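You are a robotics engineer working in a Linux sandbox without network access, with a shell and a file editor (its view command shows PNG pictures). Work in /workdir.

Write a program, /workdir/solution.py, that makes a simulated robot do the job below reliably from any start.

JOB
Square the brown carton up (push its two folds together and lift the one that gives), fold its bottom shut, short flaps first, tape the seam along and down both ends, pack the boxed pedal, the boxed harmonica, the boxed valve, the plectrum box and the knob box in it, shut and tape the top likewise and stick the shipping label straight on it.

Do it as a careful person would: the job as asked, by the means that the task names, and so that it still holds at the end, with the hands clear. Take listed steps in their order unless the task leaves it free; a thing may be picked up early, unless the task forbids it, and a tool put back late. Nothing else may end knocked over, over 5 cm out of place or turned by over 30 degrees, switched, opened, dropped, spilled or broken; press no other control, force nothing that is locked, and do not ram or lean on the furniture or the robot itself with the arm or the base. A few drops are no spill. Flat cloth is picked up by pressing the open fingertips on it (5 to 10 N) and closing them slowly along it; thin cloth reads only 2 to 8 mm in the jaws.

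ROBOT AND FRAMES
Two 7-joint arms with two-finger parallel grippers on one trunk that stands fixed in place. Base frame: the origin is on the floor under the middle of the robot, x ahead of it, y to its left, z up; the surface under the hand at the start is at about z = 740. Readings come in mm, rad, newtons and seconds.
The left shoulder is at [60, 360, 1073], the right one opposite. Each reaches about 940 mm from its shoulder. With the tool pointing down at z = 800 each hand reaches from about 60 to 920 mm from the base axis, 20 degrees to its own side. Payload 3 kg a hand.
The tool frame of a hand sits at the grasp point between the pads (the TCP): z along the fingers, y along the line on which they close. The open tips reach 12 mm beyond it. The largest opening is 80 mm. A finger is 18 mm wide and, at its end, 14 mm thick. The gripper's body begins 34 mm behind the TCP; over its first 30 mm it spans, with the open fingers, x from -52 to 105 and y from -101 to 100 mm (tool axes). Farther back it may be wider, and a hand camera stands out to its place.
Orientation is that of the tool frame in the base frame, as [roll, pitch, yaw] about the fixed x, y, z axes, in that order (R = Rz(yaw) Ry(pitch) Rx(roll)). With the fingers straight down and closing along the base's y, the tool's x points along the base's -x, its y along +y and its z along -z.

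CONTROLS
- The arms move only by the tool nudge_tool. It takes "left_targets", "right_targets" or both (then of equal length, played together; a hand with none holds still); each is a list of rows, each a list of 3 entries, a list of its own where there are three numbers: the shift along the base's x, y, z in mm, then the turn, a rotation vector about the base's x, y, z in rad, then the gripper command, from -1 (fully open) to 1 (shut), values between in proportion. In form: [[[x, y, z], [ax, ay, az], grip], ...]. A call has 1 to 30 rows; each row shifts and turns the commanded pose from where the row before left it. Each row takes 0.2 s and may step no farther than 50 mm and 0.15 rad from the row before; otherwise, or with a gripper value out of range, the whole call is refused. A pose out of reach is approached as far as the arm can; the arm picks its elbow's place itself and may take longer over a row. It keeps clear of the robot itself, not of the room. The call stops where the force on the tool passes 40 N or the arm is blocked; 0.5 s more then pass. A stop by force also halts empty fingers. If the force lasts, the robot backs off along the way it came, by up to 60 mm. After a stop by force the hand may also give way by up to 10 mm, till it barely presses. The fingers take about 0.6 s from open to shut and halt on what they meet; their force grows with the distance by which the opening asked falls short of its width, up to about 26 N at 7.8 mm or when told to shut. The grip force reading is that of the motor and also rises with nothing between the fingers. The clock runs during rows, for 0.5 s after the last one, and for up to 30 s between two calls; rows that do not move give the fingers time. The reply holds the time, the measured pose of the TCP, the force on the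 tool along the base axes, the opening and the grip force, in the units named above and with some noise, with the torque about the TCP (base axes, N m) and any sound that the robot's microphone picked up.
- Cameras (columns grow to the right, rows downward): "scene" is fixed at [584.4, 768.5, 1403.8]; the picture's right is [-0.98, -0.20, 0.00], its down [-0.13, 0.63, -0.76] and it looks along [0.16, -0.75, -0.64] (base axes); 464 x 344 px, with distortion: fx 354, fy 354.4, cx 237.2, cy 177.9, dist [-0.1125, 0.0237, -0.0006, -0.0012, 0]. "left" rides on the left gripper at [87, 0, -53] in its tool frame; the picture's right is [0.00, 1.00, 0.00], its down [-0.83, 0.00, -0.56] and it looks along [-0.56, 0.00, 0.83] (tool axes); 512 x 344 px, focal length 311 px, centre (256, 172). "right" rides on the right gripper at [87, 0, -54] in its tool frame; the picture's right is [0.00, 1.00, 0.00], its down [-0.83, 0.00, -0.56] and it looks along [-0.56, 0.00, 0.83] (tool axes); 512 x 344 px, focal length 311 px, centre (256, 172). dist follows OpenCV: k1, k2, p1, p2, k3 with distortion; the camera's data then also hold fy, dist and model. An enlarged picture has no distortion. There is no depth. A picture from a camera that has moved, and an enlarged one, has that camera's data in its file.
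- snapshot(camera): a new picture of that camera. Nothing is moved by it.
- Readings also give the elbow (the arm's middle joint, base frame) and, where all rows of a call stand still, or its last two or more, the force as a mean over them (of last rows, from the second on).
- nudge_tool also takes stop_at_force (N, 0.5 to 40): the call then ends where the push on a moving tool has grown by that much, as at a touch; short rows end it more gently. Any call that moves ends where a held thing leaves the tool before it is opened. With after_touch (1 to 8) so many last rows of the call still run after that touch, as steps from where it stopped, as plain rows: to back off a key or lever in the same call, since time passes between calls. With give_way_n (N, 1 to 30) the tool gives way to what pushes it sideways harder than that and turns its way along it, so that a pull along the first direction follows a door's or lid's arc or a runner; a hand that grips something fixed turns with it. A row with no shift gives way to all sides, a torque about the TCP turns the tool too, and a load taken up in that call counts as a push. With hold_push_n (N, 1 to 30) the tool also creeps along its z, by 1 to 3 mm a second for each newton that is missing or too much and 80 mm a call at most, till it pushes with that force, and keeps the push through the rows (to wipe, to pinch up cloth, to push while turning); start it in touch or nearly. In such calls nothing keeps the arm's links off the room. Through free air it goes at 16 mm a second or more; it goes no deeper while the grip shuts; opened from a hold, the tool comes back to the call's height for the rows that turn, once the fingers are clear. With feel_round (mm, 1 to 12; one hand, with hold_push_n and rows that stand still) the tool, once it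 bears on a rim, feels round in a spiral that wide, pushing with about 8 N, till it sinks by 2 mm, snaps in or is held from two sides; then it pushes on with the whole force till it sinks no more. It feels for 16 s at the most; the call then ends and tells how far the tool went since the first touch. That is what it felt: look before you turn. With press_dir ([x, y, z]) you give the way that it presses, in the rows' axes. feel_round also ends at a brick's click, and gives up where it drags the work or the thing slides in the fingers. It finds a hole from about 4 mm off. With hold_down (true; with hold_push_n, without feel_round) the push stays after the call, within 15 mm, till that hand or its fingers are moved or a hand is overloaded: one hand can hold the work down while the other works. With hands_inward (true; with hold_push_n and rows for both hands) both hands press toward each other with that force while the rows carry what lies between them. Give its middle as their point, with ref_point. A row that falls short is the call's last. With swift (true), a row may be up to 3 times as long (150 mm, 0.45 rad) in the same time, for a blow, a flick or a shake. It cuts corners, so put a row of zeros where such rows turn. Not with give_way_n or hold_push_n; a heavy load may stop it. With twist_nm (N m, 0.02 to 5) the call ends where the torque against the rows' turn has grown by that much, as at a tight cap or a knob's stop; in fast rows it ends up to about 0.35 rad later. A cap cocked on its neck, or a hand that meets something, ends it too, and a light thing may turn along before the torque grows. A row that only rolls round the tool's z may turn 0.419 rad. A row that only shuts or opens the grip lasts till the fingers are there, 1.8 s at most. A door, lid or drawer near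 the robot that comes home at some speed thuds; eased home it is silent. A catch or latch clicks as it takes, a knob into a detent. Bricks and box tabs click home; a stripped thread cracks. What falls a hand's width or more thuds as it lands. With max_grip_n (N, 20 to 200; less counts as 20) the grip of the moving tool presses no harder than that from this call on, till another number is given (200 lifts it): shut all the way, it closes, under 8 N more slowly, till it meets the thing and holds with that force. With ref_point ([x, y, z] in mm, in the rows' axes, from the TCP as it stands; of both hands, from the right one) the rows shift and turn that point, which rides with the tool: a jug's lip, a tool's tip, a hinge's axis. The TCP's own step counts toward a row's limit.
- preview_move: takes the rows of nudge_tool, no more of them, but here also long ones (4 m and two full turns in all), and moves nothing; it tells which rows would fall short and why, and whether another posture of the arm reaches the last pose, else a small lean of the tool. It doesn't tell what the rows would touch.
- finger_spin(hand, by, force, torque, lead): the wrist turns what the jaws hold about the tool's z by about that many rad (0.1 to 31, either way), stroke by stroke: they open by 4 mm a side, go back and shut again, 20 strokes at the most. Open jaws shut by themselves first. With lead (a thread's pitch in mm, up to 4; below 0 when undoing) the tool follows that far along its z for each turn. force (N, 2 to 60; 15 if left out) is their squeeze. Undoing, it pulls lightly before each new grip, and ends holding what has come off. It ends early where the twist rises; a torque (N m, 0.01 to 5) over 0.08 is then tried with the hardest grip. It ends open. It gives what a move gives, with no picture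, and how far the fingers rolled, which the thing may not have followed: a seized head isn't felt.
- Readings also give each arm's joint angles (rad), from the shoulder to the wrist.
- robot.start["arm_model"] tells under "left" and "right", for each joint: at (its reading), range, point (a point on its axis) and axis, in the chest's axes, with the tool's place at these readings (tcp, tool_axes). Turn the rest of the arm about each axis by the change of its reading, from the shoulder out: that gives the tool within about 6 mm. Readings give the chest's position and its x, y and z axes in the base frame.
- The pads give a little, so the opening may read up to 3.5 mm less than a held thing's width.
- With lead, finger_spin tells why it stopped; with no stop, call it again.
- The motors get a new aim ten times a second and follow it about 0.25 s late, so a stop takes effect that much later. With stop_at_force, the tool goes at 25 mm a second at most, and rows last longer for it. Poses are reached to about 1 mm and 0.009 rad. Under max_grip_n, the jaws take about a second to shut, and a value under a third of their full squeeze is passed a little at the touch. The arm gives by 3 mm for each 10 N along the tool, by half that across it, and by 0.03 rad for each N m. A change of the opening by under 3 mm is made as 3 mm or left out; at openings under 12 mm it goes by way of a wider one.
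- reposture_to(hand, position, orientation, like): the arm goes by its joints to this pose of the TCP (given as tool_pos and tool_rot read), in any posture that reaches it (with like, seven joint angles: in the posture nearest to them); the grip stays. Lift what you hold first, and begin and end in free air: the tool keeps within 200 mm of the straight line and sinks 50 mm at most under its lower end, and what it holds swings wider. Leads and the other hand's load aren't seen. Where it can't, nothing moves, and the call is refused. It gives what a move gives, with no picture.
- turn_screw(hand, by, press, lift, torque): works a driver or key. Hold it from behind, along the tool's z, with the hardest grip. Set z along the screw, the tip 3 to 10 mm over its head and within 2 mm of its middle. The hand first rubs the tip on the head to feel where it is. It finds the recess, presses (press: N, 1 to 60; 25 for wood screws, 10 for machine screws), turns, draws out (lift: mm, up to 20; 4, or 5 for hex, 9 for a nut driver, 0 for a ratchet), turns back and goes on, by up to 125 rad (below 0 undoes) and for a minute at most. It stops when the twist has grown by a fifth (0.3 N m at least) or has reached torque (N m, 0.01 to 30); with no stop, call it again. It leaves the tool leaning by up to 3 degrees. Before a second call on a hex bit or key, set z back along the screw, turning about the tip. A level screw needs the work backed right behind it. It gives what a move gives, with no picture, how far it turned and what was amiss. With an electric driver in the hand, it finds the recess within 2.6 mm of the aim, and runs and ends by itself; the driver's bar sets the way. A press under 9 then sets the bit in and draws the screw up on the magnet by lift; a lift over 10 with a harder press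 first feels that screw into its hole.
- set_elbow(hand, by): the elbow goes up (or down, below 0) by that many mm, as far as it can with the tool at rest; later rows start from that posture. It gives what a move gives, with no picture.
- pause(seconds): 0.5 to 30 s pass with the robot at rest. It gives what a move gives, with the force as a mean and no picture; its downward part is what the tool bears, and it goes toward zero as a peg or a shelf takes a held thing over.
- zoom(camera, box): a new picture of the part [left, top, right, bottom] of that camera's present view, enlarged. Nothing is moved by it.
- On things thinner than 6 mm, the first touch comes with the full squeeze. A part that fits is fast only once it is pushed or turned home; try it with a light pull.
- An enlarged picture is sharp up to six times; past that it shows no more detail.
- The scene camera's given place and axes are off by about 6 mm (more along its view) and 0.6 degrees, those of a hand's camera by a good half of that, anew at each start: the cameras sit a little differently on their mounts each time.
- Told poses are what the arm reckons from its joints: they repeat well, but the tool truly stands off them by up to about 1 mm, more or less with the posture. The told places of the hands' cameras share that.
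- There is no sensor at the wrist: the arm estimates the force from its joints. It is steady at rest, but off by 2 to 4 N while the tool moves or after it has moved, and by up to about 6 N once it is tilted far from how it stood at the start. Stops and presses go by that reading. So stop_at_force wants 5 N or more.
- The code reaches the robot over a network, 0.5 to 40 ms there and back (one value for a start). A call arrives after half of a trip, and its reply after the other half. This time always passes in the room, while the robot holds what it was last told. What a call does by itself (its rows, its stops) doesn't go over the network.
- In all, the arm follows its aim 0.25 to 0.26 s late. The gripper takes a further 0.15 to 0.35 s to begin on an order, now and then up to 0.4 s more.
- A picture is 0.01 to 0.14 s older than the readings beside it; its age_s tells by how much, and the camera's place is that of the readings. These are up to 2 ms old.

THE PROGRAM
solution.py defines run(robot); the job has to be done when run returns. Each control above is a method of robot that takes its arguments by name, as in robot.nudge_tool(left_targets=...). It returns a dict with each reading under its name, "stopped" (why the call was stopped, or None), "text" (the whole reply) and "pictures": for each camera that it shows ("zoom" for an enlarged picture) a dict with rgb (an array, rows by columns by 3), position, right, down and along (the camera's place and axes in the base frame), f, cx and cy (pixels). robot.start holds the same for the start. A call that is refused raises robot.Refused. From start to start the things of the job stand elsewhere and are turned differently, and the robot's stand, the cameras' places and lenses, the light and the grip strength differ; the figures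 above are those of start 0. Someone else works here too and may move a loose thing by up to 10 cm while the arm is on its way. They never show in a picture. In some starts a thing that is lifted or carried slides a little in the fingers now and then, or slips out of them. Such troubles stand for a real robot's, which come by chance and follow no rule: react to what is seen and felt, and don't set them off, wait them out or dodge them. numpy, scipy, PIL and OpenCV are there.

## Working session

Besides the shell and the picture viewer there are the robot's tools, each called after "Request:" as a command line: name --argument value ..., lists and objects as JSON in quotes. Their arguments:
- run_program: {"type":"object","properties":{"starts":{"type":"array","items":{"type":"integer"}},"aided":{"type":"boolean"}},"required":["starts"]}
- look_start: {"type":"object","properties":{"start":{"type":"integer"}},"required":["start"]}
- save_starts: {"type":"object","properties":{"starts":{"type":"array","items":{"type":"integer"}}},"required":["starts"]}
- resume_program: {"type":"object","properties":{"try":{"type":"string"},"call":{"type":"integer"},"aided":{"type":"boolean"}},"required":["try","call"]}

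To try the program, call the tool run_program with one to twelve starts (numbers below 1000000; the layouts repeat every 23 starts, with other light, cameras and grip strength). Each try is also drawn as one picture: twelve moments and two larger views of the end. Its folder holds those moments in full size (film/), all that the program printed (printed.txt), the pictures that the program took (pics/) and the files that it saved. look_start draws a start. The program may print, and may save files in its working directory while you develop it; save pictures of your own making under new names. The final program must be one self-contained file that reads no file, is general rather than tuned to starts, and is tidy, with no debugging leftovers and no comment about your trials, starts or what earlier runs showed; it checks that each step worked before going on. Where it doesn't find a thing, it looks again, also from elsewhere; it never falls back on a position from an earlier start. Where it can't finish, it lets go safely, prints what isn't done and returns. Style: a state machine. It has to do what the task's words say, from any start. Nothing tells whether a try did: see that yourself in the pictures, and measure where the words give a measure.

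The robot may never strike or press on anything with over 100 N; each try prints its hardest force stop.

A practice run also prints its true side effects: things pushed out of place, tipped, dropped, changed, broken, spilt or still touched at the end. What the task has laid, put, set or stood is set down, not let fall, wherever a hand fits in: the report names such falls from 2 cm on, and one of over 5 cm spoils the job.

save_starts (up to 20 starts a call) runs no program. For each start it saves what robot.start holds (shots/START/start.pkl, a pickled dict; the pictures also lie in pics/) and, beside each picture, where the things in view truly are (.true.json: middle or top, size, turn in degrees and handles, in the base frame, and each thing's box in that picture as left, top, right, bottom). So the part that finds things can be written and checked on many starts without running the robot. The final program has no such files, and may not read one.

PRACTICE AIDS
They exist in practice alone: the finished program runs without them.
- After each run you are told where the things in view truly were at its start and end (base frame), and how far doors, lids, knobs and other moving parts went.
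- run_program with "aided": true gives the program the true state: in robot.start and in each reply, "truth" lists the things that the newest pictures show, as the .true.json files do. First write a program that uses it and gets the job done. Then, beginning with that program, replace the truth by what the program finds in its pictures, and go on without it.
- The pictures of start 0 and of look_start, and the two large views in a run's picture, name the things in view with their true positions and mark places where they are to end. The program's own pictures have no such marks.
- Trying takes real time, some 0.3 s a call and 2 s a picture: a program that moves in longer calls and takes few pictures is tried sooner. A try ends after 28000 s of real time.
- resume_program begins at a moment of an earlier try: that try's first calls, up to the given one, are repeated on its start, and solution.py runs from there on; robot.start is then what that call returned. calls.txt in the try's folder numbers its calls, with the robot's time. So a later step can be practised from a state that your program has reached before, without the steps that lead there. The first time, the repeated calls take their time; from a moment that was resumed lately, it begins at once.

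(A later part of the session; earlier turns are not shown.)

```bash
cd /workdir; cat dev/lib1.py dev/lib2.py dev/lib3.py
```

```text
import math, pickle, time
import numpy as np, cv2
from scipy.spatial.transform import Rotation as Rot
np.set_printoptions(precision=1, suppress=True, linewidth=200)
DOWN = np.diag([-1., 1., -1.])
X, Y, Z = np.eye(3)
HANDS = ('left', 'right')
def V(*a): return np.array(a, float)
def unit(v):
    v = np.asarray(v, float); return v / np.linalg.norm(v)
def rot(axis, deg): return Rot.from_rotvec(unit(axis) * math.radians(deg)).as_matrix()
def sind(a): return math.sin(math.radians(a))
def cosd(a): return math.cos(math.radians(a))
def frame(z, y=None, x=None):
    z = unit(z)
    if y is not None:
        x = unit(np.cross(y, z)); y = np.cross(z, x)
    else:
        y = unit(np.cross(z, x)); x = np.cross(y, z)
    return np.column_stack([x, y, z])
def grip_of(mm): return float(np.clip(1 - mm / 40., -1, 1))
def split(h, R):
    z = R[:, 2]; ax = np.cross(-Z, z); n = np.linalg.norm(ax)
    sw = ax / n * math.atan2(n, -z[2]) if n > 1e-9 else np.zeros(3)
    T = Rot.from_rotvec(-sw).as_matrix() @ R @ DOWN; mid = -1.45 if h == 'left' else 1.45
    return np.r_[sw, (math.atan2(T[1, 0], T[0, 0]) - mid + math.pi) % (2 * math.pi) - math.pi + mid]
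def turn_path(h, R, Q, k):
    if np.linalg.norm(Rot.from_matrix(Q @ R.T).as_rotvec()) < .5 or min(R[2, 2], Q[2, 2]) > -.4 or (max(R[2, 2], Q[2, 2]) > -.4 and np.linalg.norm(Rot.from_matrix(Q @ R.T).as_rotvec()) < 2.3):
        rv = Rot.from_matrix(Q @ R.T).as_rotvec(); return [Rot.from_rotvec(rv * j / k).as_matrix() @ R for j in range(k + 1)]
    return [Rot.from_rotvec(v[:3]).as_matrix() @ Rot.from_rotvec(v[3] * Z).as_matrix() @ DOWN for v in np.linspace(split(h, R), split(h, Q), k + 1)]
def swing_len(h, R, Q):
    Rs = turn_path(h, R, Q, 8); return 8 * max(np.linalg.norm(Rot.from_matrix(b @ a.T).as_rotvec()) for a, b in zip(Rs, Rs[1:]))
class Bot:
    def __init__(s, robot):
        Bot.me = s; s.r = robot; s.last = robot.start; s.calls = 0; s.strict = True
        s.g = {h: 1.0 if robot.start[h + '_finger_force'] > 8 else grip_of(robot.start[h + '_opening']) for h in HANDS}
        s.truth = {}; s.note(robot.start); s.cmd = {}
        for h in HANDS: s.sync(h)
    def sync(s, h): s.cmd[h] = (s.pos(h), s.R(h))
    def note(s, rep):
        for t in rep.get('truth') or []: s.truth[t['name']] = t
        if 'left_tool_pos' in rep: s.last = rep
        return rep
    def pos(s, h): return V(*s.last[h + '_tool_pos'])
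    def R(s, h): return Rot.from_euler('xyz', s.last[h + '_tool_rot']).as_matrix()
    def F(s, h): return V(*s.last[h + '_force'])
    def at(s, h): return s.cmd[h][0].copy()
    def legs(s, h, wps, step, turn):
        p, R = s.cmd[h]; out = []
        for w in wps:
            q = p if w[0] is None else V(*w[0]); Q = R if len(w) < 2 or w[1] is None else w[1]
            if len(w) > 2 and w[2] is not None: s.g[h] = grip_of(w[2])
            k = max(1, math.ceil(np.linalg.norm(q - p) / step), math.ceil(1.02 * swing_len(h, R, Q) / turn))
            out.append((p, R, q, Q, s.g[h], k)); p, R = q, Q
        s.cmd[h] = (p, R)
        return out
    def go(s, left=None, right=None, step=45, turn=0.14, tail=0, say=False, **kw):
        plan = {h: s.legs(h, w if isinstance(w, list) else [w], step, turn) for h, w in (('left', left), ('right', right)) if w is not None}
        rows = {h: [] for h in plan}
        m = max(len(v) for v in plan.values())
        for h in plan: plan[h] += [(*s.cmd[h], *s.cmd[h], s.g[h], 1)] * (m - len(plan[h]))
        for i in range(m):
            k = max(plan[h][i][5] for h in plan)
            for h in plan:
                p, R, q, Q, g, _ = plan[h][i]; Rs = turn_path(h, R, Q, k)
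                rows[h] += [[((q - p) / k).tolist(), Rot.from_matrix(Rs[j + 1] @ Rs[j].T).as_rotvec().tolist(), g] for j in range(k)]
        for h in rows: rows[h] += [[[0, 0, 0], [0, 0, 0], s.g[h]]] * tail
        for a in range(0, len(next(iter(rows.values()))), 30):
            rep = s.note(s.r.nudge_tool(**{h + '_targets': rows[h][a:a + 30] for h in rows}, **kw))
            if rep['stopped']:
                for h in plan: s.sync(h)
                break
        if 'hold_push_n' in kw or 'give_way_n' in kw:
            for h in plan: s.sync(h)
        off = max(np.linalg.norm(s.pos(h) - s.at(h)) for h in plan)
        if say or off > 8 or (rep['stopped'] and 'as was asked' not in rep['stopped']): s.show(list(plan), rep)
        if s.strict and any(np.linalg.norm(s.pos(h) - s.at(h)) > 6 + 0.8 * np.linalg.norm(s.F(h)) for h in plan): raise RuntimeError([l for l in rep['text'].split('\n') if not l.startswith(('left_', 'right_', 'chest'))])
        if rep['stopped'] and 'as was asked' not in rep['stopped'] and s.strict: raise RuntimeError(rep['stopped'])
        return rep
    def by(s, h, d, **kw): return s.go(**{h: (s.at(h) + d,)}, **kw)
    def grip(s, h, mm, **kw): return s.go(**{h: (None, None, mm)}, **kw)
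    def show(s, hs, rep=None):
        rep = rep or s.last
        print('t%.0f' % rep['time_s'], *['%s p%s e%.0f F%s o%.1f' % (h[0], s.pos(h).round(), np.linalg.norm(s.pos(h) - s.at(h)), s.F(h).round(), rep[h + '_opening']) for h in hs], (rep['stopped'] or '')[:90], *[l for l in rep['text'].split('\n') if l.split(':')[0] not in rep][:2])
    def snap(s, cam, name=None, box=None):
        rep = s.note(s.r.snapshot(camera=cam) if box is None else s.r.zoom(camera=cam, box=box))
        p = rep['pictures'][cam if box is None else 'zoom']
        if name:
            cv2.imwrite(name + '.png', upright(p)[:, :, ::-1]); pickle.dump((p, rep.get('truth')), open(name + '.pkl', 'wb'))
        return p
def cam_pose(eye, target, up_hint):
    a = unit(V(*target) - V(*eye)); r = unit(np.cross(up_hint, a)); d = np.cross(a, r)
    C = np.column_stack([r, d, a]); T = np.column_stack([[0, 1, 0], [-.826, 0, -.5636], [-.5636, 0, .826]])
    R = Rot.from_matrix(C @ T.T).as_matrix()
    return V(*eye) - R @ V(87, 0, -53.5), R
def angles(b):
    return {n.replace('brown carton ', ''): t['now'] for n, t in b.truth.items() if 'now' in t}
def report(b, name=None, cam='scene', box=(110, 70, 330, 250)):
    b.truth = {}
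    b.snap(cam, name, list(box) if box and cam == 'scene' else None); c = b.truth.get('brown carton')
    print('>', name, 't%.0f' % b.last['time_s'], c and ([int(v) for v in c['centre']], c['yaw'], c['tilt']), ' '.join('%s=%.0f' % (''.join(w[0] for w in k.split()[:2]), v) for k, v in sorted(angles(b).items()) if abs(v) > .5))
def upright(p):
    k = int(np.argmax([-p['down'][2], p['right'][2], p['down'][2], -p['right'][2]]))
    return np.ascontiguousarray(np.rot90(p['rgb'], k))
def _repost(s, h, p, R, like=(0, 0.1, 0, 2.1, 0, 0.9, 0)):
    s.note(s.r.reposture_to(hand=h, position=[float(v) for v in p], orientation=Rot.from_matrix(R).as_euler('xyz').tolist(), like=list(like))); s.sync(h)
    s.cmd[h] = (V(*p), R)
Bot.repost = _repost
def parts(b):
    for n, t in b.truth.items():
        if 'carton' in n: print(n[13:], *['%s=%s' % (k[:3], v) for k, v in t.items() if k not in ('name', 'box', 'moves', 'shut_open', 'handles')])
def ang(b, name):
    b.truth = {}
    for c in ('left', 'right'): b.snap(c)
    t = dict(b.truth); b.snap('scene', name, [110, 70, 330, 250]); c = b.truth.get('brown carton')
    print('>', name, 't%.0f' % b.last['time_s'], c and ([int(v) for v in c['centre']], c['yaw'], c['tilt']), ' '.join('%s=%.0f' % (''.join(w[0] for w in k.split()[:2]), v) for k, v in sorted(angles(b).items()) if abs(v) > .5))
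def both(seq): return {h: [w[h] for w in seq] for h in HANDS}
SG = (('left', 1), ('right', -1))
def reach(h, p, R):
    d = V(60, 360 if h == 'left' else -360, 1073) - (p - 207 * R[:, 2]); a = d @ R[:, 2]
    return math.hypot(a, math.sqrt(d @ d - a * a) - 88)
def lean(h, p, R, *rest):
    ax = np.cross(V(*p) - V(60, 360 if h == 'left' else -360, 0), Z)
    for t in range(0, 40):
        if reach(h, p, rot(ax, t) @ R) < 692: break
    return (p, rot(ax, t) @ R) + rest
def zoom_on(b, name, target, half=60, cam='scene'):
    p = b.cams.setdefault(cam, None) if hasattr(b, 'cams') else None
    b.cams = getattr(b, 'cams', {})
    if p is None or cam != 'scene': p = b.cams[cam] = b.snap(cam)
    H, W = p['rgb'].shape[:2]
    d = V(*target) - p['position']; u = p['cx'] + p['f'] * (d @ p['right']) / (d @ p['along']); v = p['cy'] + p['f'] * (d @ p['down']) / (d @ p['along'])
    u = np.clip(u, half, W - half); v = np.clip(v, half * H / W, H - half * H / W)
    b.truth = {}; b.snap(cam, name, [int(u - half), int(v - half * H / W), int(u + half), int(v + half * H / W)])
    c = b.truth.get('brown carton'); g = b.truth.get('red tape gun')
    print('>', name, 't%.0f' % b.last['time_s'], c and ([int(v) for v in c['centre']], c['yaw'], c['tilt']), ' '.join('%s=%.0f' % (''.join(w[0] for w in k.split()[:2]), v) for k, v in sorted(angles(b).items()) if abs(v) > .5 and 'wall' not in k),
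          'gun', g and b.R('right').T @ (V(*g['centre']) - b.pos('right')), 'FL', b.F('left').round(), 'FR', b.F('right').round(), [n for n in b.truth if 'tape' in n and 'gun' not in n])
class Tape:
    G = rot(Y, 17.4); roller = V(-175.5, -33.3, 55.7)
    def __init__(s, b, c, psi): s.b = b; s.c = V(c[0], c[1], 0); s.psi = psi; s.T = V(-cosd(psi), sind(psi), 0); s.M = V(sind(psi), cosd(psi), 0)
    def P(s, t, m, z): return s.c + t * s.T + m * s.M + z * Z
    def gun(s, t, z, th):
        R = rot(Z, -s.psi) @ rot(Y, th - 90) @ frame(Y, x=Z) @ s.G.T
        return s.P(t, 0, z) - R @ s.roller, R
    def where(s):
        p = s.b.pos('right') + s.b.R('right') @ s.roller - s.c; F = s.b.F('right')
        print('   roller t %.1f m %.1f z %.1f  Ft %.1f Fz %.1f o%.1f' % (p @ s.T, p @ s.M, p[2], F @ s.T, F[2], s.b.last['right_opening']), s.b.last['right_joint angles'])
class Box:
    def __init__(s, x, y, psi, rim):
        s.c = V(x, y, 0); s.psi = psi; s.rim = rim; s.T = V(-cosd(psi), sind(psi), 0); s.M = V(sind(psi), cosd(psi), 0)
    def P(s, t, m, h): return s.c + t * s.T + m * s.M + (s.rim + h) * Z
    def flap(s, n, t, r, d):
        half, h = (111.75, -4) if abs(n @ s.T) > .7 else (76.7, 0)
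        return s.P(0, 0, h) + n * (half - r * sind(t) + d * cosd(t)) + (r * cosd(t) + d * sind(t)) * Z
def true_box(b, k, name=None):
    if type(b.r).__name__ == "Fake": return k
    for cam in ('scene', 'left', 'right'):
        b.truth = {}
        if cam == 'scene': zoom_on(b, name, k.P(0, 0, 0), 70)
        else: b.snap(cam)
        c = b.truth.get('brown carton')
        if c: break
    psi = (-c['yaw'] - k.psi + 90) % 180 - 90 + k.psi; M = V(sind(psi), cosd(psi), 0); p = V(*c['centre'])
    p = p + M * 76.7 * np.sign((k.c - p) @ M); print('   box', p, psi)
    return Box(p[0], p[1], psi, k.rim)
def pinch_yaw(b, k, k2):
    def pinch(f, dz=0):
        psi = k.psi + (k2.psi - k.psi) * f; c = k.c + (k2.c - k.c) * f
        return Box(c[0], c[1], psi, k.rim).P(111.75, 0, 51 + dz), rot(Z, -90 - psi) @ DOWN
    b.go(left=[pinch(0, 70) + (40,), pinch(0)], step=30); b.grip('left', 0, tail=3)
    b.go(left=[pinch(0, 8)] + [pinch(f, 12) for f in np.linspace(0, 1, 12)] + [pinch(1, 0)], step=10, say=True)
    b.grip('left', 30, tail=3); b.by('left', 70 * Z)
def splay_long(b, k, far=-95):
    def splay(t, up=0): return {h: lean(h, k.flap(s * k.M, t, 62, -2) - 9 * s * k.M + (12 + up) * Z, frame(-Z - s * k.M * .12, x=s * k.M), 0) for h, s in SG}
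    b.go(**{h: (k.P(0, 150 * s, 140), frame(-Z, x=s * k.M), 0) for h, s in SG})
    b.go(**splay(4, 50)); b.go(**splay(4))
    b.go(**both([splay(t) for t in np.linspace(-10, far, 9)]), step=8, say=True); b.r.pause(seconds=12)
    b.go(**splay(-60, 20), step=15); b.go(**splay(-60, 110), step=20)
def touch(h, k, n, t, r, R, side=1, shift=0):
    N = side * (n * cosd(t) + Z * sind(t))
    for _ in range(2):
        p = k.flap(n, t, r, 2 * side) - R @ V(9 * np.clip(-N @ R[:, 0] / .15, -1, 1), 0, 12) + shift
        R = lean(h, p, R)[1]
    return p, R, 0
def fold_short(b, k):
    def short(t, r=55, up=0):
        q = {'left': np.interp(t, (0, 60), (8, 22)), 'right': np.interp(t, (0, 60), (5, 10))}
        return {h: touch(h, k, s * k.T, t, r, frame(-Z * cosd(q[h]) - s * k.T * sind(q[h]), x=s * k.T), shift=up * Z) for h, s in SG}
    b.go(**{h: (w[0] + 120 * s * k.M,) + w[1:] for (h, s), w in zip(SG, short(-14, up=70).values())})
    b.go(**short(-14, up=70)); b.go(**short(-14))
    b.go(**both([short(t, 55 - max(0, t - 40) * .4) for t in range(0, 101, 10)] + [short(115, 31), short(130, 30), short(146, 29)]), step=6, say=True)
    goal = short(146, 29)
    for _ in range(3): b.go(**{h: (b.at(h) + goal[h][0] - b.pos(h),) for h in HANDS}, step=3, tail=5, say=True)
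    b.r.pause(seconds=18); ang(b, 'short')
    b.go(**short(130, 31, 110), step=15)
    b.go(**{h: (b.at(h) + 150 * s * k.M + 30 * Z,) for h, s in SG})
def fold_long(b, k):
    def long(t, r, up=0, out=0):
        q = 15 * np.clip(t / 60, 0, 1); o = {}
        for h, s in SG:
            R = frame(-Z * cosd(q) - s * k.M * sind(q), x=s * k.M)
            o[h] = ((k.flap(s * k.M, t, r, 2) if t > 0 else k.flap(s * k.M, t, 75, 2) - 20 * Z) + R @ V(9, 0, -12) + up * Z + out * s * k.M + s * k.T * 22 * q / 15, R, 0)
        return o
    b.go(**long(-60, 55, 70, 14)); b.go(**long(-60, 55, 0, 14), step=20)
    b.go(**both([long(t, 55 - max(0, t - 20) * .23) for t in range(-60, 81, 10)]), step=8, say=True)
    b.go(**long(88, 40), step=4, say=True); b.r.pause(seconds=8)
    b.go(**long(88, 40, 80, 20), step=15)
def hold_flaps(b, k):
    RH = frame(-Z * cosd(12) - k.T * sind(12), x=k.T)
    b.go(right=[(k.P(0, -250, 120), DOWN)], left=[(k.P(60, 0, 115), RH, 60)])
    b.go(left=(k.P(60, 0, 68),)); b.go(left=(k.P(60, 0, 17),), step=5)
    b.go(left=(k.P(60, 0, 8),), step=3); b.go(left=(None,), tail=5, hold_push_n=24, hold_down=True, say=True)
GUN_G = rot(Y, 17.4); ROLLER = V(-175.5, -33.3, 55.7)
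def gun_at(k, t, h, th):
    R = rot(Z, -k.psi) @ rot(Y, th - 90) @ frame(Y, x=Z) @ GUN_G.T
    return k.P(t, 0, h + 1.5) - R @ ROLLER, R
def where(b, k):
    p = b.pos('right') + b.R('right') @ ROLLER - k.P(0, 0, 1.5); F = b.F('right')
    print('   roller t %.1f m %.1f h %.1f  Ft %.1f Fz %.1f o%.1f' % (p @ k.T, p @ k.M, p[2], F @ k.T, F[2], b.last['right_opening']), np.round(b.last['right_joint angles'], 2).tolist())
def pick_gun(b, p, yaw):
    RG = rot(Z, yaw) @ rot(Y, -17) @ DOWN
    b.go(right=[(p - 95 * RG[:, 2], RG, 50), (p,)], step=30); b.grip('right', 0, tail=4)
    if type(b.r).__name__ == 'Fake': b.r.gun = True
    b.by('right', 90 * Z, step=15); b.by('right', 210 * Z)
    R0 = frame(Y, x=Z) @ GUN_G.T
    b.go(right=(V(740, p[1] + 17, 930) - R0 @ ROLLER, R0))
def put_gun(b, p, yaw):
    RG = rot(Z, yaw) @ rot(Y, -17) @ DOWN; R0 = frame(Y, x=Z) @ GUN_G.T
    b.go(right=(V(740, p[1] + 17, 930) - R0 @ ROLLER, R0)); b.go(right=(p + 300 * Z, RG)); b.go(right=(p + 30 * Z,)); b.go(right=(p + 1 * Z,), step=5, say=True)
    if type(b.r).__name__ == 'Fake': b.r.gun = False
    b.grip('right', 50, tail=4); b.go(right=(p - 120 * RG[:, 2],))
def tape_far(b, k):
    p, R = gun_at(k, -142, -62, 90); b.go(right=[(p - 150 * k.M, R), (p, R)]); where(b, k)
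    b.go(right=gun_at(k, -115, -62, 90), step=3, tail=3); where(b, k)
    b.go(right=gun_at(k, -115, -4, 90), step=5); where(b, k)
    b.go(right=[gun_at(k, -113.5 - 8 * cosd(a), 12 * sind(a), 90) for a in (0, 30, 60, 90)] + [gun_at(k, -103, 11.5, 90), gun_at(k, -100, 8.5, 90)], step=4); where(b, k)
    b.go(right=gun_at(k, -50, 8.5, 85), step=5); where(b, k)
def lift_off(b, h, d=45 * Z):
    b.strict = False; b.by(h, d, step=10); b.sync(h); b.strict = True
def rehold(b, k):
    lift_off(b, 'left'); b.go(left=(k.P(60, 130, 80),))
    RL = frame(-Z * cosd(38) - k.M * sind(38), x=k.M)
    b.go(left=[(k.P(-20, 130, 70), RL, 0), (k.P(-20, 64, 35),), (k.P(-20, 62, 19),)], step=30)
    b.go(left=(None,), tail=5, hold_push_n=22, hold_down=True, press_dir=[0, 0, -1], say=True)
def roller(b, k):
    p = b.pos('right') + b.R('right') @ ROLLER - k.P(0, 0, 1.5); return V(p @ k.T, p[2])
def tape_near(b, k):
    b.go(right=gun_at(k, 30, 7.5, 55), step=6); where(b, k)
    b.go(right=[gun_at(k, 90, 4, 27), gun_at(k, 106, 4, 25)], step=6); where(b, k)
    b.go(right=[gun_at(k, 108, 13, 25)] + [gun_at(k, 113.5 + 15 * sind(a), 14 * cosd(a), 25) for a in (0, 30, 60, 90)] + [gun_at(k, 128.5, -8, 25)], step=4); where(b, k)
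    for t in np.arange(126, 112, -1.5):
        b.go(right=gun_at(k, t, -8, 25), step=4, tail=2); print(t, end=''); where(b, k)
        if roller(b, k)[0] - t > 3.5 or b.last['right_opening'] > 22.3: break
    b.go(right=gun_at(k, t, -40, 25), step=5); where(b, k)
    b.go(right=gun_at(k, t, -72, 25), step=5); where(b, k)
def clamp(c, Q, half, gap, u0, op=40, phi=12):
    out = {}
    for h, s in SG:
        u = V(sind(u0), 0, -cosd(u0)); d = -s * Y * cosd(phi) + u * sind(phi)
        out[h] = (c + Q @ (s * Y * (half + 12 * cosd(phi) + 9 * sind(phi) + gap)), Q @ frame(d, x=-u), op)
    return out
def tumble(b, half, c0, Q0, u0, c1, yaw1, z):
    b.go(**clamp(V(c0[0], c0[1], c0[2]), Q0, half, 22, u0), step=25)
    b.go(**clamp(c0, Q0, half, -4.5, u0), step=4, tail=2, say=True)
    mid = V((c0[0] + c1[0]) / 2, c1[1], z)
    b.go(**both([clamp(c0 + 12 * Z, Q0, half, -4.5, u0), clamp(V(c0[0], c0[1], z), Q0, half, -4.5, u0), clamp(mid, np.eye(3), half, -4.5, u0)]), step=10, turn=.04, say=True)
    b.go(**both([clamp(mid, rot(Y, a), half, -4.5, u0) for a in range(10, 91, 10)]), turn=.07, say=True)
    Q1 = rot(Z, yaw1) @ rot(Y, 90)
    b.go(**both([clamp(c1 + 30 * Z, Q1, half, -4.5, u0), clamp(c1, Q1, half, -4.5, u0)]), step=8, turn=.04, say=True)
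    b.go(**clamp(c1, Q1, half, 22, u0), step=6)
    return Q1
def turn_upright(b, k, k2):
    c0 = k.P(30, 0, -37); Q0 = rot(Z, -k.psi); y = k2.c[1]
    b.go(**clamp(c0 + 150 * Z, Q0, 78.5, 40, 45))
    c1 = V(705, y, 740 + 113.5 + 30 - .5)
    tumble(b, 78.5, c0, Q0, 45, c1, 0, 952); zoom_on(b, 'end', c1, 70)
    c0 = V(705 + 38.5 - 88, y, 740 + 113.5 + 45); c1 = k2.P(-45, 0, 0); c1[2] = 740 + 88 - .5
    Q1 = tumble(b, 78.5, c0, np.eye(3), 75, c1, -k2.psi, 935); zoom_on(b, 'up', c1, 70)
    b.go(**clamp(c1 + 190 * Z, Q1, 78.5, 40, 75))
def inside(k, t, m, z, p, b): return k.P(t, m, z - k.rim), rot(k.M, b) @ rot(k.T, -p) @ frame(-Z, x=k.M)
def pick_item(b, name, p, off=0, depth=2):
    it = b.truth[name]; L = rot(Z, it['yaw']) @ X; L = L * np.sign(L[1]); W = np.cross(Z, L)
    R = rot(W, -p) @ frame(-Z, x=L); c = V(*it['centre'][:2], it['foot_top_z'][1] - depth) + off * L
    b.go(left=[(V(c[0], c[1], 1000), R, it['size'][1] + 24), (c + 40 * Z,)]); b.go(left=(c,), step=10); b.grip('left', 0, tail=4)
    b.by('left', 30 * Z, step=10); b.go(left=(V(c[0], c[1], 980),), step=30, say=True)
    return it['size'][1]
def splay_short(b, k, far=-68):
    def splay(t, up=0):
        q = {'left': np.interp(t, (-40, 4), (0, 8)), 'right': 0}
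        return {h: lean(h, k.flap(s * k.T, t, 62, -2) - 9 * s * k.T + (12 + up) * Z, frame(-Z * cosd(q[h]) - s * k.T * sind(q[h]) - s * k.M * .36, x=s * k.T), 0) for h, s in SG}
    b.go(**{h: (w[0] + 130 * s * k.M,) + w[1:] for (h, s), w in zip(SG, splay(6, 60).values())})
    b.go(**splay(6, 60)); b.go(**splay(6))
    b.go(**both([splay(t) for t in np.linspace(-8, far, 7)]), step=8, say=True); b.r.pause(seconds=12)
    b.go(**splay(-40, 20), step=15); b.go(**splay(-40, 80), step=20)
    b.go(**{h: (b.at(h) + 150 * s * k.M + 30 * Z,) for h, s in SG})
def pick_box(b, name, p=18, depth=3):
    it = b.truth[name]; L = rot(Z, it['yaw']) @ X; L = L * np.sign(L[1]); W = np.cross(Z, L)
    c = V(*it['centre'][:2], it['foot_top_z'][1] - depth)
    for roll in range(0, 30):
        R = rot(L, -roll) @ rot(W, -p) @ frame(-Z, x=L)
        if reach('left', c, R) < 695: break
    c = c - Z * sind(roll) * 12
    print('pick', name, 'roll', roll, R[:, 2])
    b.go(left=[(V(c[0], c[1], 900) - 60 * X * (roll > 0), R, it['size'][1] + 26), (c - 40 * R[:, 2],)]); b.go(left=(c,), step=10); b.grip('left', 0, tail=4)
    b.by('left', 30 * Z, step=10); b.go(left=(V(min(c[0], 750), c[1], 960),), step=30, say=True)
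    return it['size'][1]
def hook(h, k, n, t, R, up=0, out=0):
    for _ in range(2):
        p = k.flap(n, t, 75, 2) - R @ V(-9, 0, -8) + up * Z + out * n
        R = lean(h, p, R)[1]
    return p, R, 0
def raise_short(b, k, t0=-46):
    def pose(t, up=0, out=0): return {h: hook(h, k, s * k.T, t, frame(-Z, x=s * k.T), up, out) for h, s in SG}
    b.go(**{h: (w[0] + 120 * s * k.M,) + w[1:] for (h, s), w in zip(SG, pose(t0, 70, 10).values())})
    b.go(**pose(t0, 70, 10)); b.go(**pose(t0, 0, 10), step=20)
    b.go(**both([pose(t) for t in np.linspace(t0, -14, 4)]), step=8, say=True)
def fold_short2(b, k):
    def short(t, r=55, up=0):
        q = {'left': np.interp(t, (0, 60), (8, 22)), 'right': np.interp(t, (0, 60), (5, 10))}
        return {h: touch(h, k, s * k.T, t, r, frame(-Z * cosd(q[h]) - s * k.T * sind(q[h]), x=s * k.T), shift=up * Z) for h, s in SG}
    b.go(**both([short(t, 55 - max(0, t - 40) * .4) for t in range(0, 101, 10)] + [short(115, 31), short(130, 30), short(146, 29)]), step=6, say=True)
    goal = short(146, 29)
    for _ in range(3): b.go(**{h: (b.at(h) + goal[h][0] - b.pos(h),) for h in HANDS}, step=3, tail=5, say=True)
    b.r.pause(seconds=18); ang(b, 'short')
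    b.go(**short(130, 31, 110), step=15)
    b.go(**{h: (b.at(h) + 150 * s * k.M + 30 * Z,) for h, s in SG})
```

```bash
cd /workdir; for f in e6 e7 e10 e20 e22 e24 e25 e27 e28 e29 e30; do echo "#### $f"; cat dev/$f.py; done; cat dev/fake.py dev/m.sh tmp/t5.py
```

```text
#### e6
def run(robot):
    b = Bot(robot)
    c = b.truth['brown carton']; o = V(c['centre'][0], c['centre'][1], 740)
    Q = rot(Z, c['yaw'] + 90); A, B = Q @ Y, Q @ X
    P = lambda a, bb, z: o + a * A + bb * B + z * Z
    RL = rot(B, -8) @ frame(-Z, x=A)
    RR = rot(A, -15) @ frame(-Z, x=-A)
    b.go(left=(P(127, 0, 120), RL, 40), right=(P(-277, -20, 120), RR, 0))
    b.go(left=(P(127, 0, 15),), right=(P(-277, -20, 17),), step=25)
    b.go(left=(P(117 - 12, 0, 15),), right=(P(-269 + 14, -20, 17),), step=2.5, say=True)
    def arc(t, pre=0): return P(-269 + pre + 150 * (1 - cosd(t)), -20, 17 + 150 * (sind(t) - .035))
    b.go(right=(arc(10, 14),), step=2)
    ts = (15, 20, 25, 30, 40, 50, 60); pre = (10, 6, 3, 1, 0, 0, 0)
    b.go(right=[(arc(t, k),) for t, k in zip(ts, pre)], left=[(P(118 - k, 0, 15),) for k in pre], step=8, say=True)
    report(b, 's60')
    b.go(right=[(arc(t, k),) for t, k in ((50, 0), (40, 0), (30, -3), (20, -10))], step=10)
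    b.go(left=(P(135, 0, 150),))
    report(b, 'rel')
    RP = rot(A, -60) @ frame(-Z, x=-B)
    b.go(left=[(P(60, -200, 150), frame(-Z, x=-B), 0), (P(-40, -170, 80), RP), (P(-40, -150, 30),), (P(-40, -118, 24),)], say=True)
    b.by('left', -20 * Z, step=3, stop_at_force=6, say=True)
    b.by('left', -5 * Z, step=3, say=True)
    for ts in (range(30, 91, 10), (100, 110, 120)):
        b.go(right=[(arc(t),) for t in ts], step=10, say=True); report(b, 'o%d' % ts[-1])
    b.go(right=[(arc(t),) for t in (110, 100, 90, 80, 70)], step=10); b.by('right', -30 * A + 60 * Z)
    report(b, 'rel120'); robot.pause(seconds=10); report(b, 'later')
#### e7
def run(robot):
    b = Bot(robot)
    o = V(738, 47, 740)
    Q = rot(Z, 3); A, B = Q @ Y, Q @ X
    P = lambda a, bb, z: o + a * A + bb * B + z * Z
    def arc(t, pre=0): return P(-269 + pre + 150 * (1 - cosd(t)), -10, 17 + 150 * (sind(t) - .035))
    def cycle(top, wait, name):
        b.go(right=[(arc(50, -20) + 40 * Z,), (arc(50, -10),)])
        b.go(right=[(arc(t),) for t in range(60, top + 1, 10)], step=20, say=True)
        if wait: robot.pause(seconds=wait)
        b.go(right=[(arc(t),) for t in range(top - 10, 59, -10)], step=20); b.by('right', -30 * A + 60 * Z)
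        report(b, name)
    cycle(120, 0, 'again')
    cycle(120, 20, 'dwell')
    RR = rot(B, 50) @ frame(-Z, x=-A)
    def arc2(t, r=140, d=7):
        return P(-110, -10, 3.5) + r * (-cosd(t) * A + sind(t) * Z) + (d + 8) * (-sind(t) * A - cosd(t) * Z)
    for top in (140, 160):
        b.go(right=[(arc2(45) - 30 * A + 60 * Z, frame(-Z, x=-A)), (arc2(45),)])
        b.go(right=[(arc2(t), rot(B, max(0, (t - 80)) * .5) @ frame(-Z, x=-A)) for t in range(60, top + 1, 10)], step=20, say=True)
        report(b, 'top%d' % top)
        b.go(right=[(arc2(t), rot(B, max(0, (t - 80)) * .5) @ frame(-Z, x=-A)) for t in range(top - 10, 59, -10)], step=20); b.by('right', -30 * A + 60 * Z)
        report(b, 'rel%d' % top)
#### e10
def hands(c, T, half, gap, u0, phi=12, op=60):
    out = {}
    for h, s in (('left', 1), ('right', -1)):
        u = V(sind(u0), 0, -cosd(u0)); d = -s * Y * cosd(phi) + u * sind(phi)
        out[h] = (c + T @ (s * Y * (half + 12 * cosd(phi) + 9 * sind(phi) + gap)), T @ frame(d, x=-u), op)
    return out
def run(robot):
    b = Bot(robot); I = np.eye(3)
    o = V(743.5, 70, 740); Q = rot(Z, 7); g = -4.5; H = 113.5
    c = o + 100 * Z
    b.go(**hands(c + 130 * Z, Q, H, 20, 10, op=55)); b.go(**hands(c, Q, H, 12, 10, op=55), step=25)
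    b.go(**hands(c, Q, H, g, 10, op=55), step=4, tail=2)
    b.go(**hands(c + 10 * Z, Q, H, g, 10, op=55), step=5)
    c = V(715, -15, 840)
    b.go(**hands(c + 10 * Z, I, H, g, 10, op=55), step=15); b.go(**hands(c, I, H, g, 10, op=55), step=5)
    b.go(**hands(c, I, H, 12, 10, op=55), step=10); report(b, 'moved')
    c = c + 5 * Z
    b.go(**hands(c, I, H, 12, 45), say=True)
    b.go(**hands(c, I, H, g, 45), step=4, tail=2, say=True)
    c1 = V(725, -15, 740 + 125.5); c2 = V(725, -15, 920)
    b.go(**hands(c2, I, H, g, 45), step=10, say=True); report(b, 'mid')
    for k in range(1, 4):
        b.go(**hands(c2, rot(Y, 30 * k), H, g, 45), step=20, turn=.07, say=True); report(b, 't%d' % k)
    b.go(**hands(c1, rot(Y, 90), H, g, 45), step=8, say=True)
    b.go(**hands(c1, rot(Y, 90), H, 25, 45), step=6, say=True); report(b, 'down')
    b.go(**hands(c1 + 200 * Z, rot(Y, 90), H, 60, 45)); b.go(left=(V(520, 330, 1050), DOWN), right=(V(520, -330, 1050), DOWN)); report(b, 'free')
    parts(b)
#### e20
def run(robot):
    b = Bot(robot)
    k = Box(699.5, -14.5, 91, 917); k2 = Box(675, -15, 9, 917)
    pinch_yaw(b, k, k2); k = true_box(b, k2, 'yawed')
    splay_long(b, k); k = true_box(b, k, 'splayed')
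    fold_short(b, k); k = true_box(b, k, 'short')
    fold_long(b, k); k = true_box(b, k, 'long')
    hold_flaps(b, k); k = true_box(b, k, 'held')
    pick_gun(b, V(728, -307, 770), 0)
    p, R = gun_at(k, -142, -58, 90); b.go(right=[(p - 150 * k.M, R), (p, R)]); where(b, k)
#### e22
def run(robot):
    b = Bot(robot); k = Box(682, -15, 5, 917); k2 = Box(675, -15, 8, 843)
    b.go(left=(V(600, 250, 1050), DOWN), right=(V(600, -250, 1050), DOWN))
    turn_upright(b, k, k2)
    b.go(left=(V(560, 250, 1050), DOWN), right=(V(560, -250, 1050), DOWN))
    k = true_box(b, k2, 'upright'); parts(b)
    b.go(left=(k.P(60, 0, 170), DOWN, 80)); b.snap('left', 'top')
    splay_long(b, k); k = true_box(b, k, 'splayed')
#### e24
def see(b, k, name):
    tr = dict(b.truth); b.truth = {}; b.snap('left', name); c = b.truth.get('brown carton inside')
    print('   ', c and (c['top'], c['yaw']), [(n[:9], round((V(*t['centre']) - k.c) @ k.T), round((V(*t['centre']) - k.c) @ k.M), t['centre'][2], t['yaw'], t['tilt']) for n, t in b.truth.items() if 'box' in n and t['centre'][1] < 150])
    b.truth = {**tr, **b.truth}
def run(robot):
    b = Bot(robot); k = Box(672.7, -14, 8, 843)
    splay_short(b, k); k = true_box(b, k, 'splayed')
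    b.go(right=(V(560, -300, 1050), DOWN)); b.snap('scene')
    if type(b.r).__name__ == 'Fake': b.truth.update(pickle.load(open('/workdir/dev/layouts.pkl', 'rb'))[0])
    for n, (name, t, m, z, roll) in enumerate((('boxed pedal', -2, 10, 787, 0), ('boxed harmonica', -15, 10, 806, -10), ('boxed valve', 12, 10, 818, 3), ('knob box', -4, -12, 831, 0), ('plectrum box', -4, 33, 828, 0))):
        w = pick_box(b, name)
        b.go(left=[inside(k, 0, m, 960, 18, 0)], step=25); b.go(left=inside(k, t * .5, m, 870, 18, roll), step=25); b.go(left=inside(k, t, m, z, 18, roll), step=8, say=True)
        b.grip('left', w + 10, tail=4); b.go(left=inside(k, t * .5, m, 870, 18, roll), step=10); b.go(left=inside(k, 0, m, 960, 18, 0)); see(b, k, 'p%d' % n)
#### e25
def run(robot):
    b = Bot(robot); k = Box(672, -13, 7, 843)
    b.go(left=(V(560, 200, 1000), DOWN))
    raise_short(b, k); fold_short2(b, k); k = true_box(b, k, 'short')
    fold_long(b, k); k = true_box(b, k, 'long')
    hold_flaps(b, k); k = true_box(b, k, 'held')
    pick_gun(b, V(728, -307, 770), 0)
    tape_far(b, k); zoom_on(b, 'far', k.P(-50, 0, -20), 50)
#### e27
def run(robot):
    global ROLLER
    b = Bot(robot); k = Box(670.7, -12, 8, 843)
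    b.cmd['right'] = gun_at(k, -60, 9.5, 90)
    ROLLER = ROLLER - 4.1 * V(cosd(17.4), 0, -sind(17.4))
    if type(b.r).__name__ == 'Fake': b.r.gun = True; b.sync('right')
    b.go(right=gun_at(k, -50, 8.5, 85), step=5); where(b, k)
    rehold(b, k)
    tape_near(b, k); t = roller(b, k)[0]
    for n, (t, h, th) in enumerate(((127, -74, 40), (138, -74, 55), (142, -74, 62), (175, -74, 62))):
        b.go(right=gun_at(k, t, h, th), step=5, turn=.05); where(b, k)
        if n in (1, 3): zoom_on(b, 'n%d' % (n + 1), k.P(100, 0, -20), 40)
    lift_off(b, 'left'); b.by('left', 40 * Z + 80 * k.M)
    b.go(right=[gun_at(k, 175, 40, 60), (gun_at(k, 175, 40, 60)[0] - 200 * k.M,)])
    put_gun(b, V(728, -307, 770) + 4 * X * -1, 0)
    b.go(left=(k.P(190, 0, 70), DOWN, 80), say=True); b.snap('left', 'near')
    b.go(left=(k.P(0, 250, 170), DOWN, 80), right=(V(600, -450, 1000), DOWN, 80)); b.snap('right', 'feeder')
    zoom_on(b, 'n5', k.P(0, 0, -20), 50)
#### e28
def heard(rep): return [l[:90] for l in rep['text'].split('\n') if not l.startswith(('left', 'right', 'chest', 'time', 'stops'))]
def run(robot):
    global ROLLER
    b = Bot(robot); k = Box(670.7, -12, 8, 843); b.strict = False
    ROLLER = ROLLER - 4.1 * V(cosd(17.4), 0, -sind(17.4))
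    for n, (t, h, th) in enumerate(((185, -72, 48), (200, -72, 48), (215, -72, 48), (230, -72, 48), (250, -60, 48), (250, -20, 48))):
        rep = b.go(right=gun_at(k, t, h, th), step=5, turn=.05); p = roller(b, k); F = b.F('right')
        print(t, h, th, p, (F @ k.T).round(), F[2].round(), b.last['right_opening'], heard(rep))
        zoom_on(b, 'n%d' % n, k.P(150, 0, -50), 50)
#### e29
def heard(rep): return [l[:90] for l in rep['text'].split('\n') if not l.startswith(('left', 'right', 'chest', 'time', 'stops'))]
def lab(b, name, P, rep=None):
    b.truth = {}; p = b.snap('scene'); H, W = p['rgb'].shape[:2]; half = 36
    d = V(*P) - p['position']; u = p['cx'] + p['f'] * (d @ p['right']) / (d @ p['along']); v = p['cy'] + p['f'] * (d @ p['down']) / (d @ p['along'])
    b.snap('scene', name, [int(u - half), int(v - half * H / W), int(u + half), int(v + half * H / W)])
    l = b.truth.get('shipping label'); print(name, l and (l['centre'], l['yaw'], l['tilt'], l['foot_top_z']), 'F', b.F('right').round(), b.last['right_opening'], rep and heard(rep))
def tipped(tip, A, p):
    R = frame(A * cosd(p) - Z * sind(p), x=np.cross(A, Z)); return tip - 12 * R[:, 2], R
def run(robot):
    b = Bot(robot); k = Box(671.5, -12, 8, 843)
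    tip = V(717 + 19, -450, 815.5)
    b.go(left=(V(500, 300, 1000), DOWN), right=tipped(tip - 60 * X + 80 * Z, X, 45) + (40,))
    b.go(right=tipped(tip - 60 * X, X, 45)); b.go(right=tipped(tip, X, 45), step=10); lab(b, 'a', tip + 20 * X)
    rep = b.grip('right', 0, tail=4); lab(b, 'b', tip + 20 * X, rep)
    rep = b.go(right=tipped(tip + V(-5, 0, 20), X, 45), step=5); lab(b, 'c', tip + 20 * X, rep)
    rep = b.go(right=tipped(tip + V(-10, 0, 60), X, 45), step=8); lab(b, 'd', tip + 20 * X + 30 * Z, rep)
    rep = b.go(right=tipped(tip + V(-20, 0, 130), X, 45), step=8); lab(b, 'e', tip + 20 * X + 90 * Z, rep)
    rep = b.go(right=tipped(k.P(45, 36, 130), -k.T, 45), step=25, tail=3); lab(b, 'f', k.P(10, 36, 100), rep)
    b.snap('right', 'g')
#### e30
def heard(rep): return [l[:90] for l in rep['text'].split('\n') if not l.startswith(('left', 'right', 'chest', 'time', 'stops'))]
def lab(b, name, P, rep=None):
    b.truth = {}; p = b.snap('scene'); H, W = p['rgb'].shape[:2]; half = 36
    d = V(*P) - p['position']; u = p['cx'] + p['f'] * (d @ p['right']) / (d @ p['along']); v = p['cy'] + p['f'] * (d @ p['down']) / (d @ p['along'])
    b.snap('scene', name, [int(u - half), int(v - half * H / W), int(u + half), int(v + half * H / W)])
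    l = b.truth.get('shipping label'); print(name, l and (l['centre'], l['yaw'], l['tilt'], l['foot_top_z']), 'F', b.F('right').round(), b.last['right_opening'], rep and heard(rep))
def tipped(tip, A, p):
    R = frame(A * cosd(p) - Z * sind(p), x=np.cross(A, Z)); return tip - 12 * R[:, 2], R
def run(robot):
    b = Bot(robot); k = Box(671.5, -12, 8, 843); m = 36
    def at(t, h, p): return tipped(k.P(t, m, h + 1.75), -k.T, p)
    b.go(right=at(5, 90, 35), step=10, tail=3); lab(b, 'a', k.P(0, m, 30))
    for n, w in zip('bcde', ((5, 66, 35), (14, 54, 40), (24, 36, 47), (28, 14, 55))):
        rep = b.go(right=at(*w), step=4, tail=2); lab(b, n, k.P(0, m, 20), rep)
    RL = frame(-Z * cosd(55) - k.M * sind(55), x=k.M)
    def press(t, h): return k.P(t, m + 12, h + 1.75) - RL @ V(-9, 0, 12), RL, 0
    b.go(left=[(k.P(-60, 200, 120), RL, 0), press(-42, 30)]); b.go(left=press(-42, -3), step=4, tail=2, say=True)
    b.go(left=[press(-42, 8), press(-12, 8), press(-12, -3)], step=4, tail=2, say=True); lab(b, 'f', k.P(0, m, 20))
    rep = b.go(right=at(28, 18, 55) + (14,), tail=4); lab(b, 'g', k.P(0, m, 20), rep)
    rep = b.go(right=at(55, 35, 55), step=4); lab(b, 'h', k.P(0, m, 20), rep)
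    rep = b.go(right=at(100, 90, 55), step=8); b.by('right', -200 * k.M)
    b.go(left=[press(-12, 8), press(38, 25), press(38, -3)], step=4, tail=2, say=True)
    b.go(left=[press(38, 20), (k.P(0, 250, 150),)]); lab(b, 'i', k.P(0, m, 20))
"""dry run: python3 dev/fake.py state.pkl  -> runs solution.py on a kinematic stand-in"""
import sys, pickle, os, runpy, numpy as np
sys.path.insert(0, '/workdir/dev'); import kin
from scipy.spatial.transform import Rotation as Rot
class Fake:
    class Refused(Exception): pass
    def __init__(s, st):
        s.start = st; s.q = {h: np.array(st[h + '_joint angles']) for h in ('left', 'right')}; s.n = 0; s.t = 0
        s.cmd = {h: kin.fk(h, s.q[h])[:2] for h in s.q}; s.open = {h: st[h + '_opening'] for h in s.q}; s.truth = st.get('truth') or []
    def rep(s, stopped=None):
        s.n += 1; r = dict(time_s=s.t, stopped=stopped, text='', truth=s.truth)
        for h in s.q:
            p, R = s.cmd[h]
            r.update({h + '_tool_pos': p.tolist(), h + '_tool_rot': Rot.from_matrix(R).as_euler('xyz').tolist(), h + '_force': [0, 0, 0], h + '_wrist_torque': [0, 0, 0], h + '_opening': s.open[h], h + '_finger_force': 0, h + '_joint angles': s.q[h].round(2).tolist()})
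        return r
    def nudge_tool(s, left_targets=None, right_targets=None, **kw):
        worst = {}
        def flag(k, bad, msg):
            if bad > 1 and bad > worst.get(k, (0,))[0]: worst[k] = (bad, 'call %d %s' % (s.n + 1, msg))
        for i in range(len(left_targets or right_targets)):
            for h, rows in (('left', left_targets), ('right', right_targets)):
                if not rows: continue
                d, rv, g = rows[i]
                p, R = s.cmd[h]; s.cmd[h] = (p + d, Rot.from_rotvec(rv).as_matrix() @ R); s.open[h] = 40 * (1 - g)
                s.q[h], e, a = kin.ik(h, *s.cmd[h], s.q[h]); pt = kin.fk(h, s.q[h])[3]; sw = np.linalg.norm(pt[4] - pt[0])
                lo, hi = np.array(kin._M[h]['range']).T; m = np.minimum(s.q[h] - lo, hi - s.q[h]).min()
                flag(h, max(e, a, (sw - 700) / 5, (0.08 - m) * 20), '%s at %s: err %.0f mm %.0f deg SW %.0f q %s' % (h, s.cmd[h][0].round(), e, a, sw, s.q[h].round(1)))
            c = {h: kin.cloud(h, s.q[h], s.open[h]) for h in s.q}; g = kin.gap(c['left'], c['right'])
            if getattr(s, 'gun', False):
                G = kin.gun_cloud(*s.cmd['right']); gg = kin.gap(c['left'], G); flag('gun', 20 - gg, 'gun gap %.0f at %s %s' % (gg, s.cmd['left'][0].round(), s.cmd['right'][0].round()))
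            if g < 42: flag('gap', 42 - g, 'hands gap %.0f %s at %s %s' % (g, kin.which(c['left'], c['right']), s.cmd['left'][0].round(), s.cmd['right'][0].round()))
        for w in worst.values():
            s.warn = getattr(s, 'warn', 0) + 1
            if s.warn < 9: print('!!', w[1])
        s.t += .5 + .2 * len(left_targets or right_targets)
        return s.rep('as was asked' if 'stop_at_force' in kw else None)
    def reposture_to(s, hand, position, orientation, like=None):
        s.cmd[hand] = (np.array(position), Rot.from_euler('xyz', orientation).as_matrix())
        s.q[hand], e, a = kin.ik(hand, *s.cmd[hand], like, it=100)
        if e > 1: print('!! reposture', hand, e, a)
        return s.rep()
    def pause(s, seconds): s.t += seconds; return s.rep()
    def snapshot(s, camera, key=None):
        r = s.rep(); r['pictures'] = {key or camera: pickle.load(open('/workdir/shots/0/start.pkl', 'rb'))['pictures'][camera]}; return r
    def zoom(s, camera, box): return s.snapshot(camera, 'zoom')
if __name__ == '__main__':
    st = pickle.load(open(sys.argv[1], 'rb')); os.makedirs('/tmp/dry', exist_ok=True); os.chdir('/tmp/dry')
    import builtins; real = builtins.print
    if len(sys.argv) < 3: builtins.print = lambda *a, **k: real(*a, **k) if a and a[0] == '!!' else None
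    f = Fake(st); runpy.run_path('/workdir/solution.py')['run'](f); real('dry run ok', f.n, 'calls', round(f.t), 's')
#!/bin/bash
# m.sh exp.py [state.pkl]  : build dev solution and dry-run it
cd /workdir; cat dev/lib1.py dev/lib2.py dev/lib3.py $1 dev/tail.py > solution.py; python3 -m py_compile solution.py && [ -n "$2" ] && python3 dev/fake.py $2 $3
exit 0
import pickle, glob, time, sys
for f in ('p1_geometry','p2_vision','p3_arms','p4_things'): exec(open(f'src/{f}.py').read())
np.set_printoptions(precision=1, suppress=True, linewidth=200)
class E(Eyes):
    def look(s, hand, *a):
        s.d = pickle.load(open(f'{r}/{s.q.pop(0)}.pkl','rb')); s.T.update({t['name']:t for t in s.d['truth']}); return View(s.d['pic'], s.mount[hand])
_fg=fit_goods
def fit_goods(vs,hs,it,pl):
    b=_fg(vs,hs,it,pl)
    for v,h in zip(vs,hs):
        im=cv2.resize(v.picture['rgb'][:,:,::-1],None,fx=2,fy=2,interpolation=cv2.INTER_CUBIC); cv2.polylines(im,[(h*2+.5).astype(np.int32)],True,(255,255,255),1); tg=e.T[it.name]; [cv2.circle(im,tuple((p*2+.5).round().astype(int)),3,(255,0,255),-1) for p in v.project(Block(vec(*tg['centre']),rot(Z,tg['yaw']),it.size).corners())]; c=(h[:,0].mean(0)*2).astype(int); im=np.pad(im,((200,200),(200,200),(0,0))); w=int(np.ptp(h[:,0],axis=0).max()*1.25); IM.append(cv2.resize(im[c[1]+200-w:c[1]+200+w,c[0]+200-w:c[0]+200+w],(150,150),interpolation=cv2.INTER_AREA))
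    return b
IM=[]
_ad=adjust
def adjust(*a):
    v,s=_ad(*a); S.append(round(float(s),2)); return v,s
S=[]
for r in sorted(glob.glob('runs/058*')):
    e=E(None); e.T={}; e.q=['left_wide']; t0=time.time(); flat,wide=e.flat(vec(700,-20)); c=e.T['brown carton']; T=vec(*placed(vec(0,-75,0),(*c['centre'][:2],c['yaw']+90))[:2],c['yaw']+90)
    out=[r[-7:],flat-T]
    for h in SIDE: e.q=[h+'_c180',h+'_c90',h+'_c0']; out+=[e.calibrate(h,flat)-T,e.mount[h]]
    out+=['edge %.0f'%e.table_edge(wide,flat)]
    e.q=['left_side']; b=e.board(flat); g=e.T['goods board']; out+=['board',b-vec(*g['centre'][:2],wrapped(g['yaw']+90,180))]
    for n in ('right_side','gun'):
        e.q=[n]; p=e.gun(vec(0,0)); g=e.T['red tape gun']; out+=['gun',p-vec(*placed(vec(35,11,0),(*g['centre'][:2],g['yaw']))[:2],g['yaw'])]
    g=e.T['shipping label']
    for n in ('right_side','label'):
        e.q=[n]; v=e.look('right'); o=rectangle(57,38,815,25); sc,ro=search(v,o,vec(*g['centre'][:2],0)+[40,40,0],140,50,4,12); p,su=e.fit([v],o,ro); T=vec(*g['centre'][:2],g['yaw']+90); print('label',sc,ro-T,p-T,su)
    print(*out,'%.0fs'%(time.time()-t0)); out=[]
    for it,n in zip(GOODS,('pedal','pedal','valve','knob','valve')):
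        e.q=['left_side',n]; g=e.T[it.name]
        try: b=e.goods(it,[vec(*g['centre'])+20*X]); out+=[it.name[-5:],b.centre-g['centre'],b.size==it.size or b.size,'%.1f'%wrapped(math.degrees(math.atan2(b.axes[1,0],b.axes[0,0]))-g['yaw'],180),'%.1f'%math.degrees(math.acos(b.axes[2,2]))]
        except IndexError: out+=[it.name,'FAIL']
    print('   ',*out)
    print(S); S.clear()
cv2.imwrite('tmp/a.png',np.vstack([np.hstack(IM[i:i+10]) for i in range(0,len(IM)-9,10)]))
```

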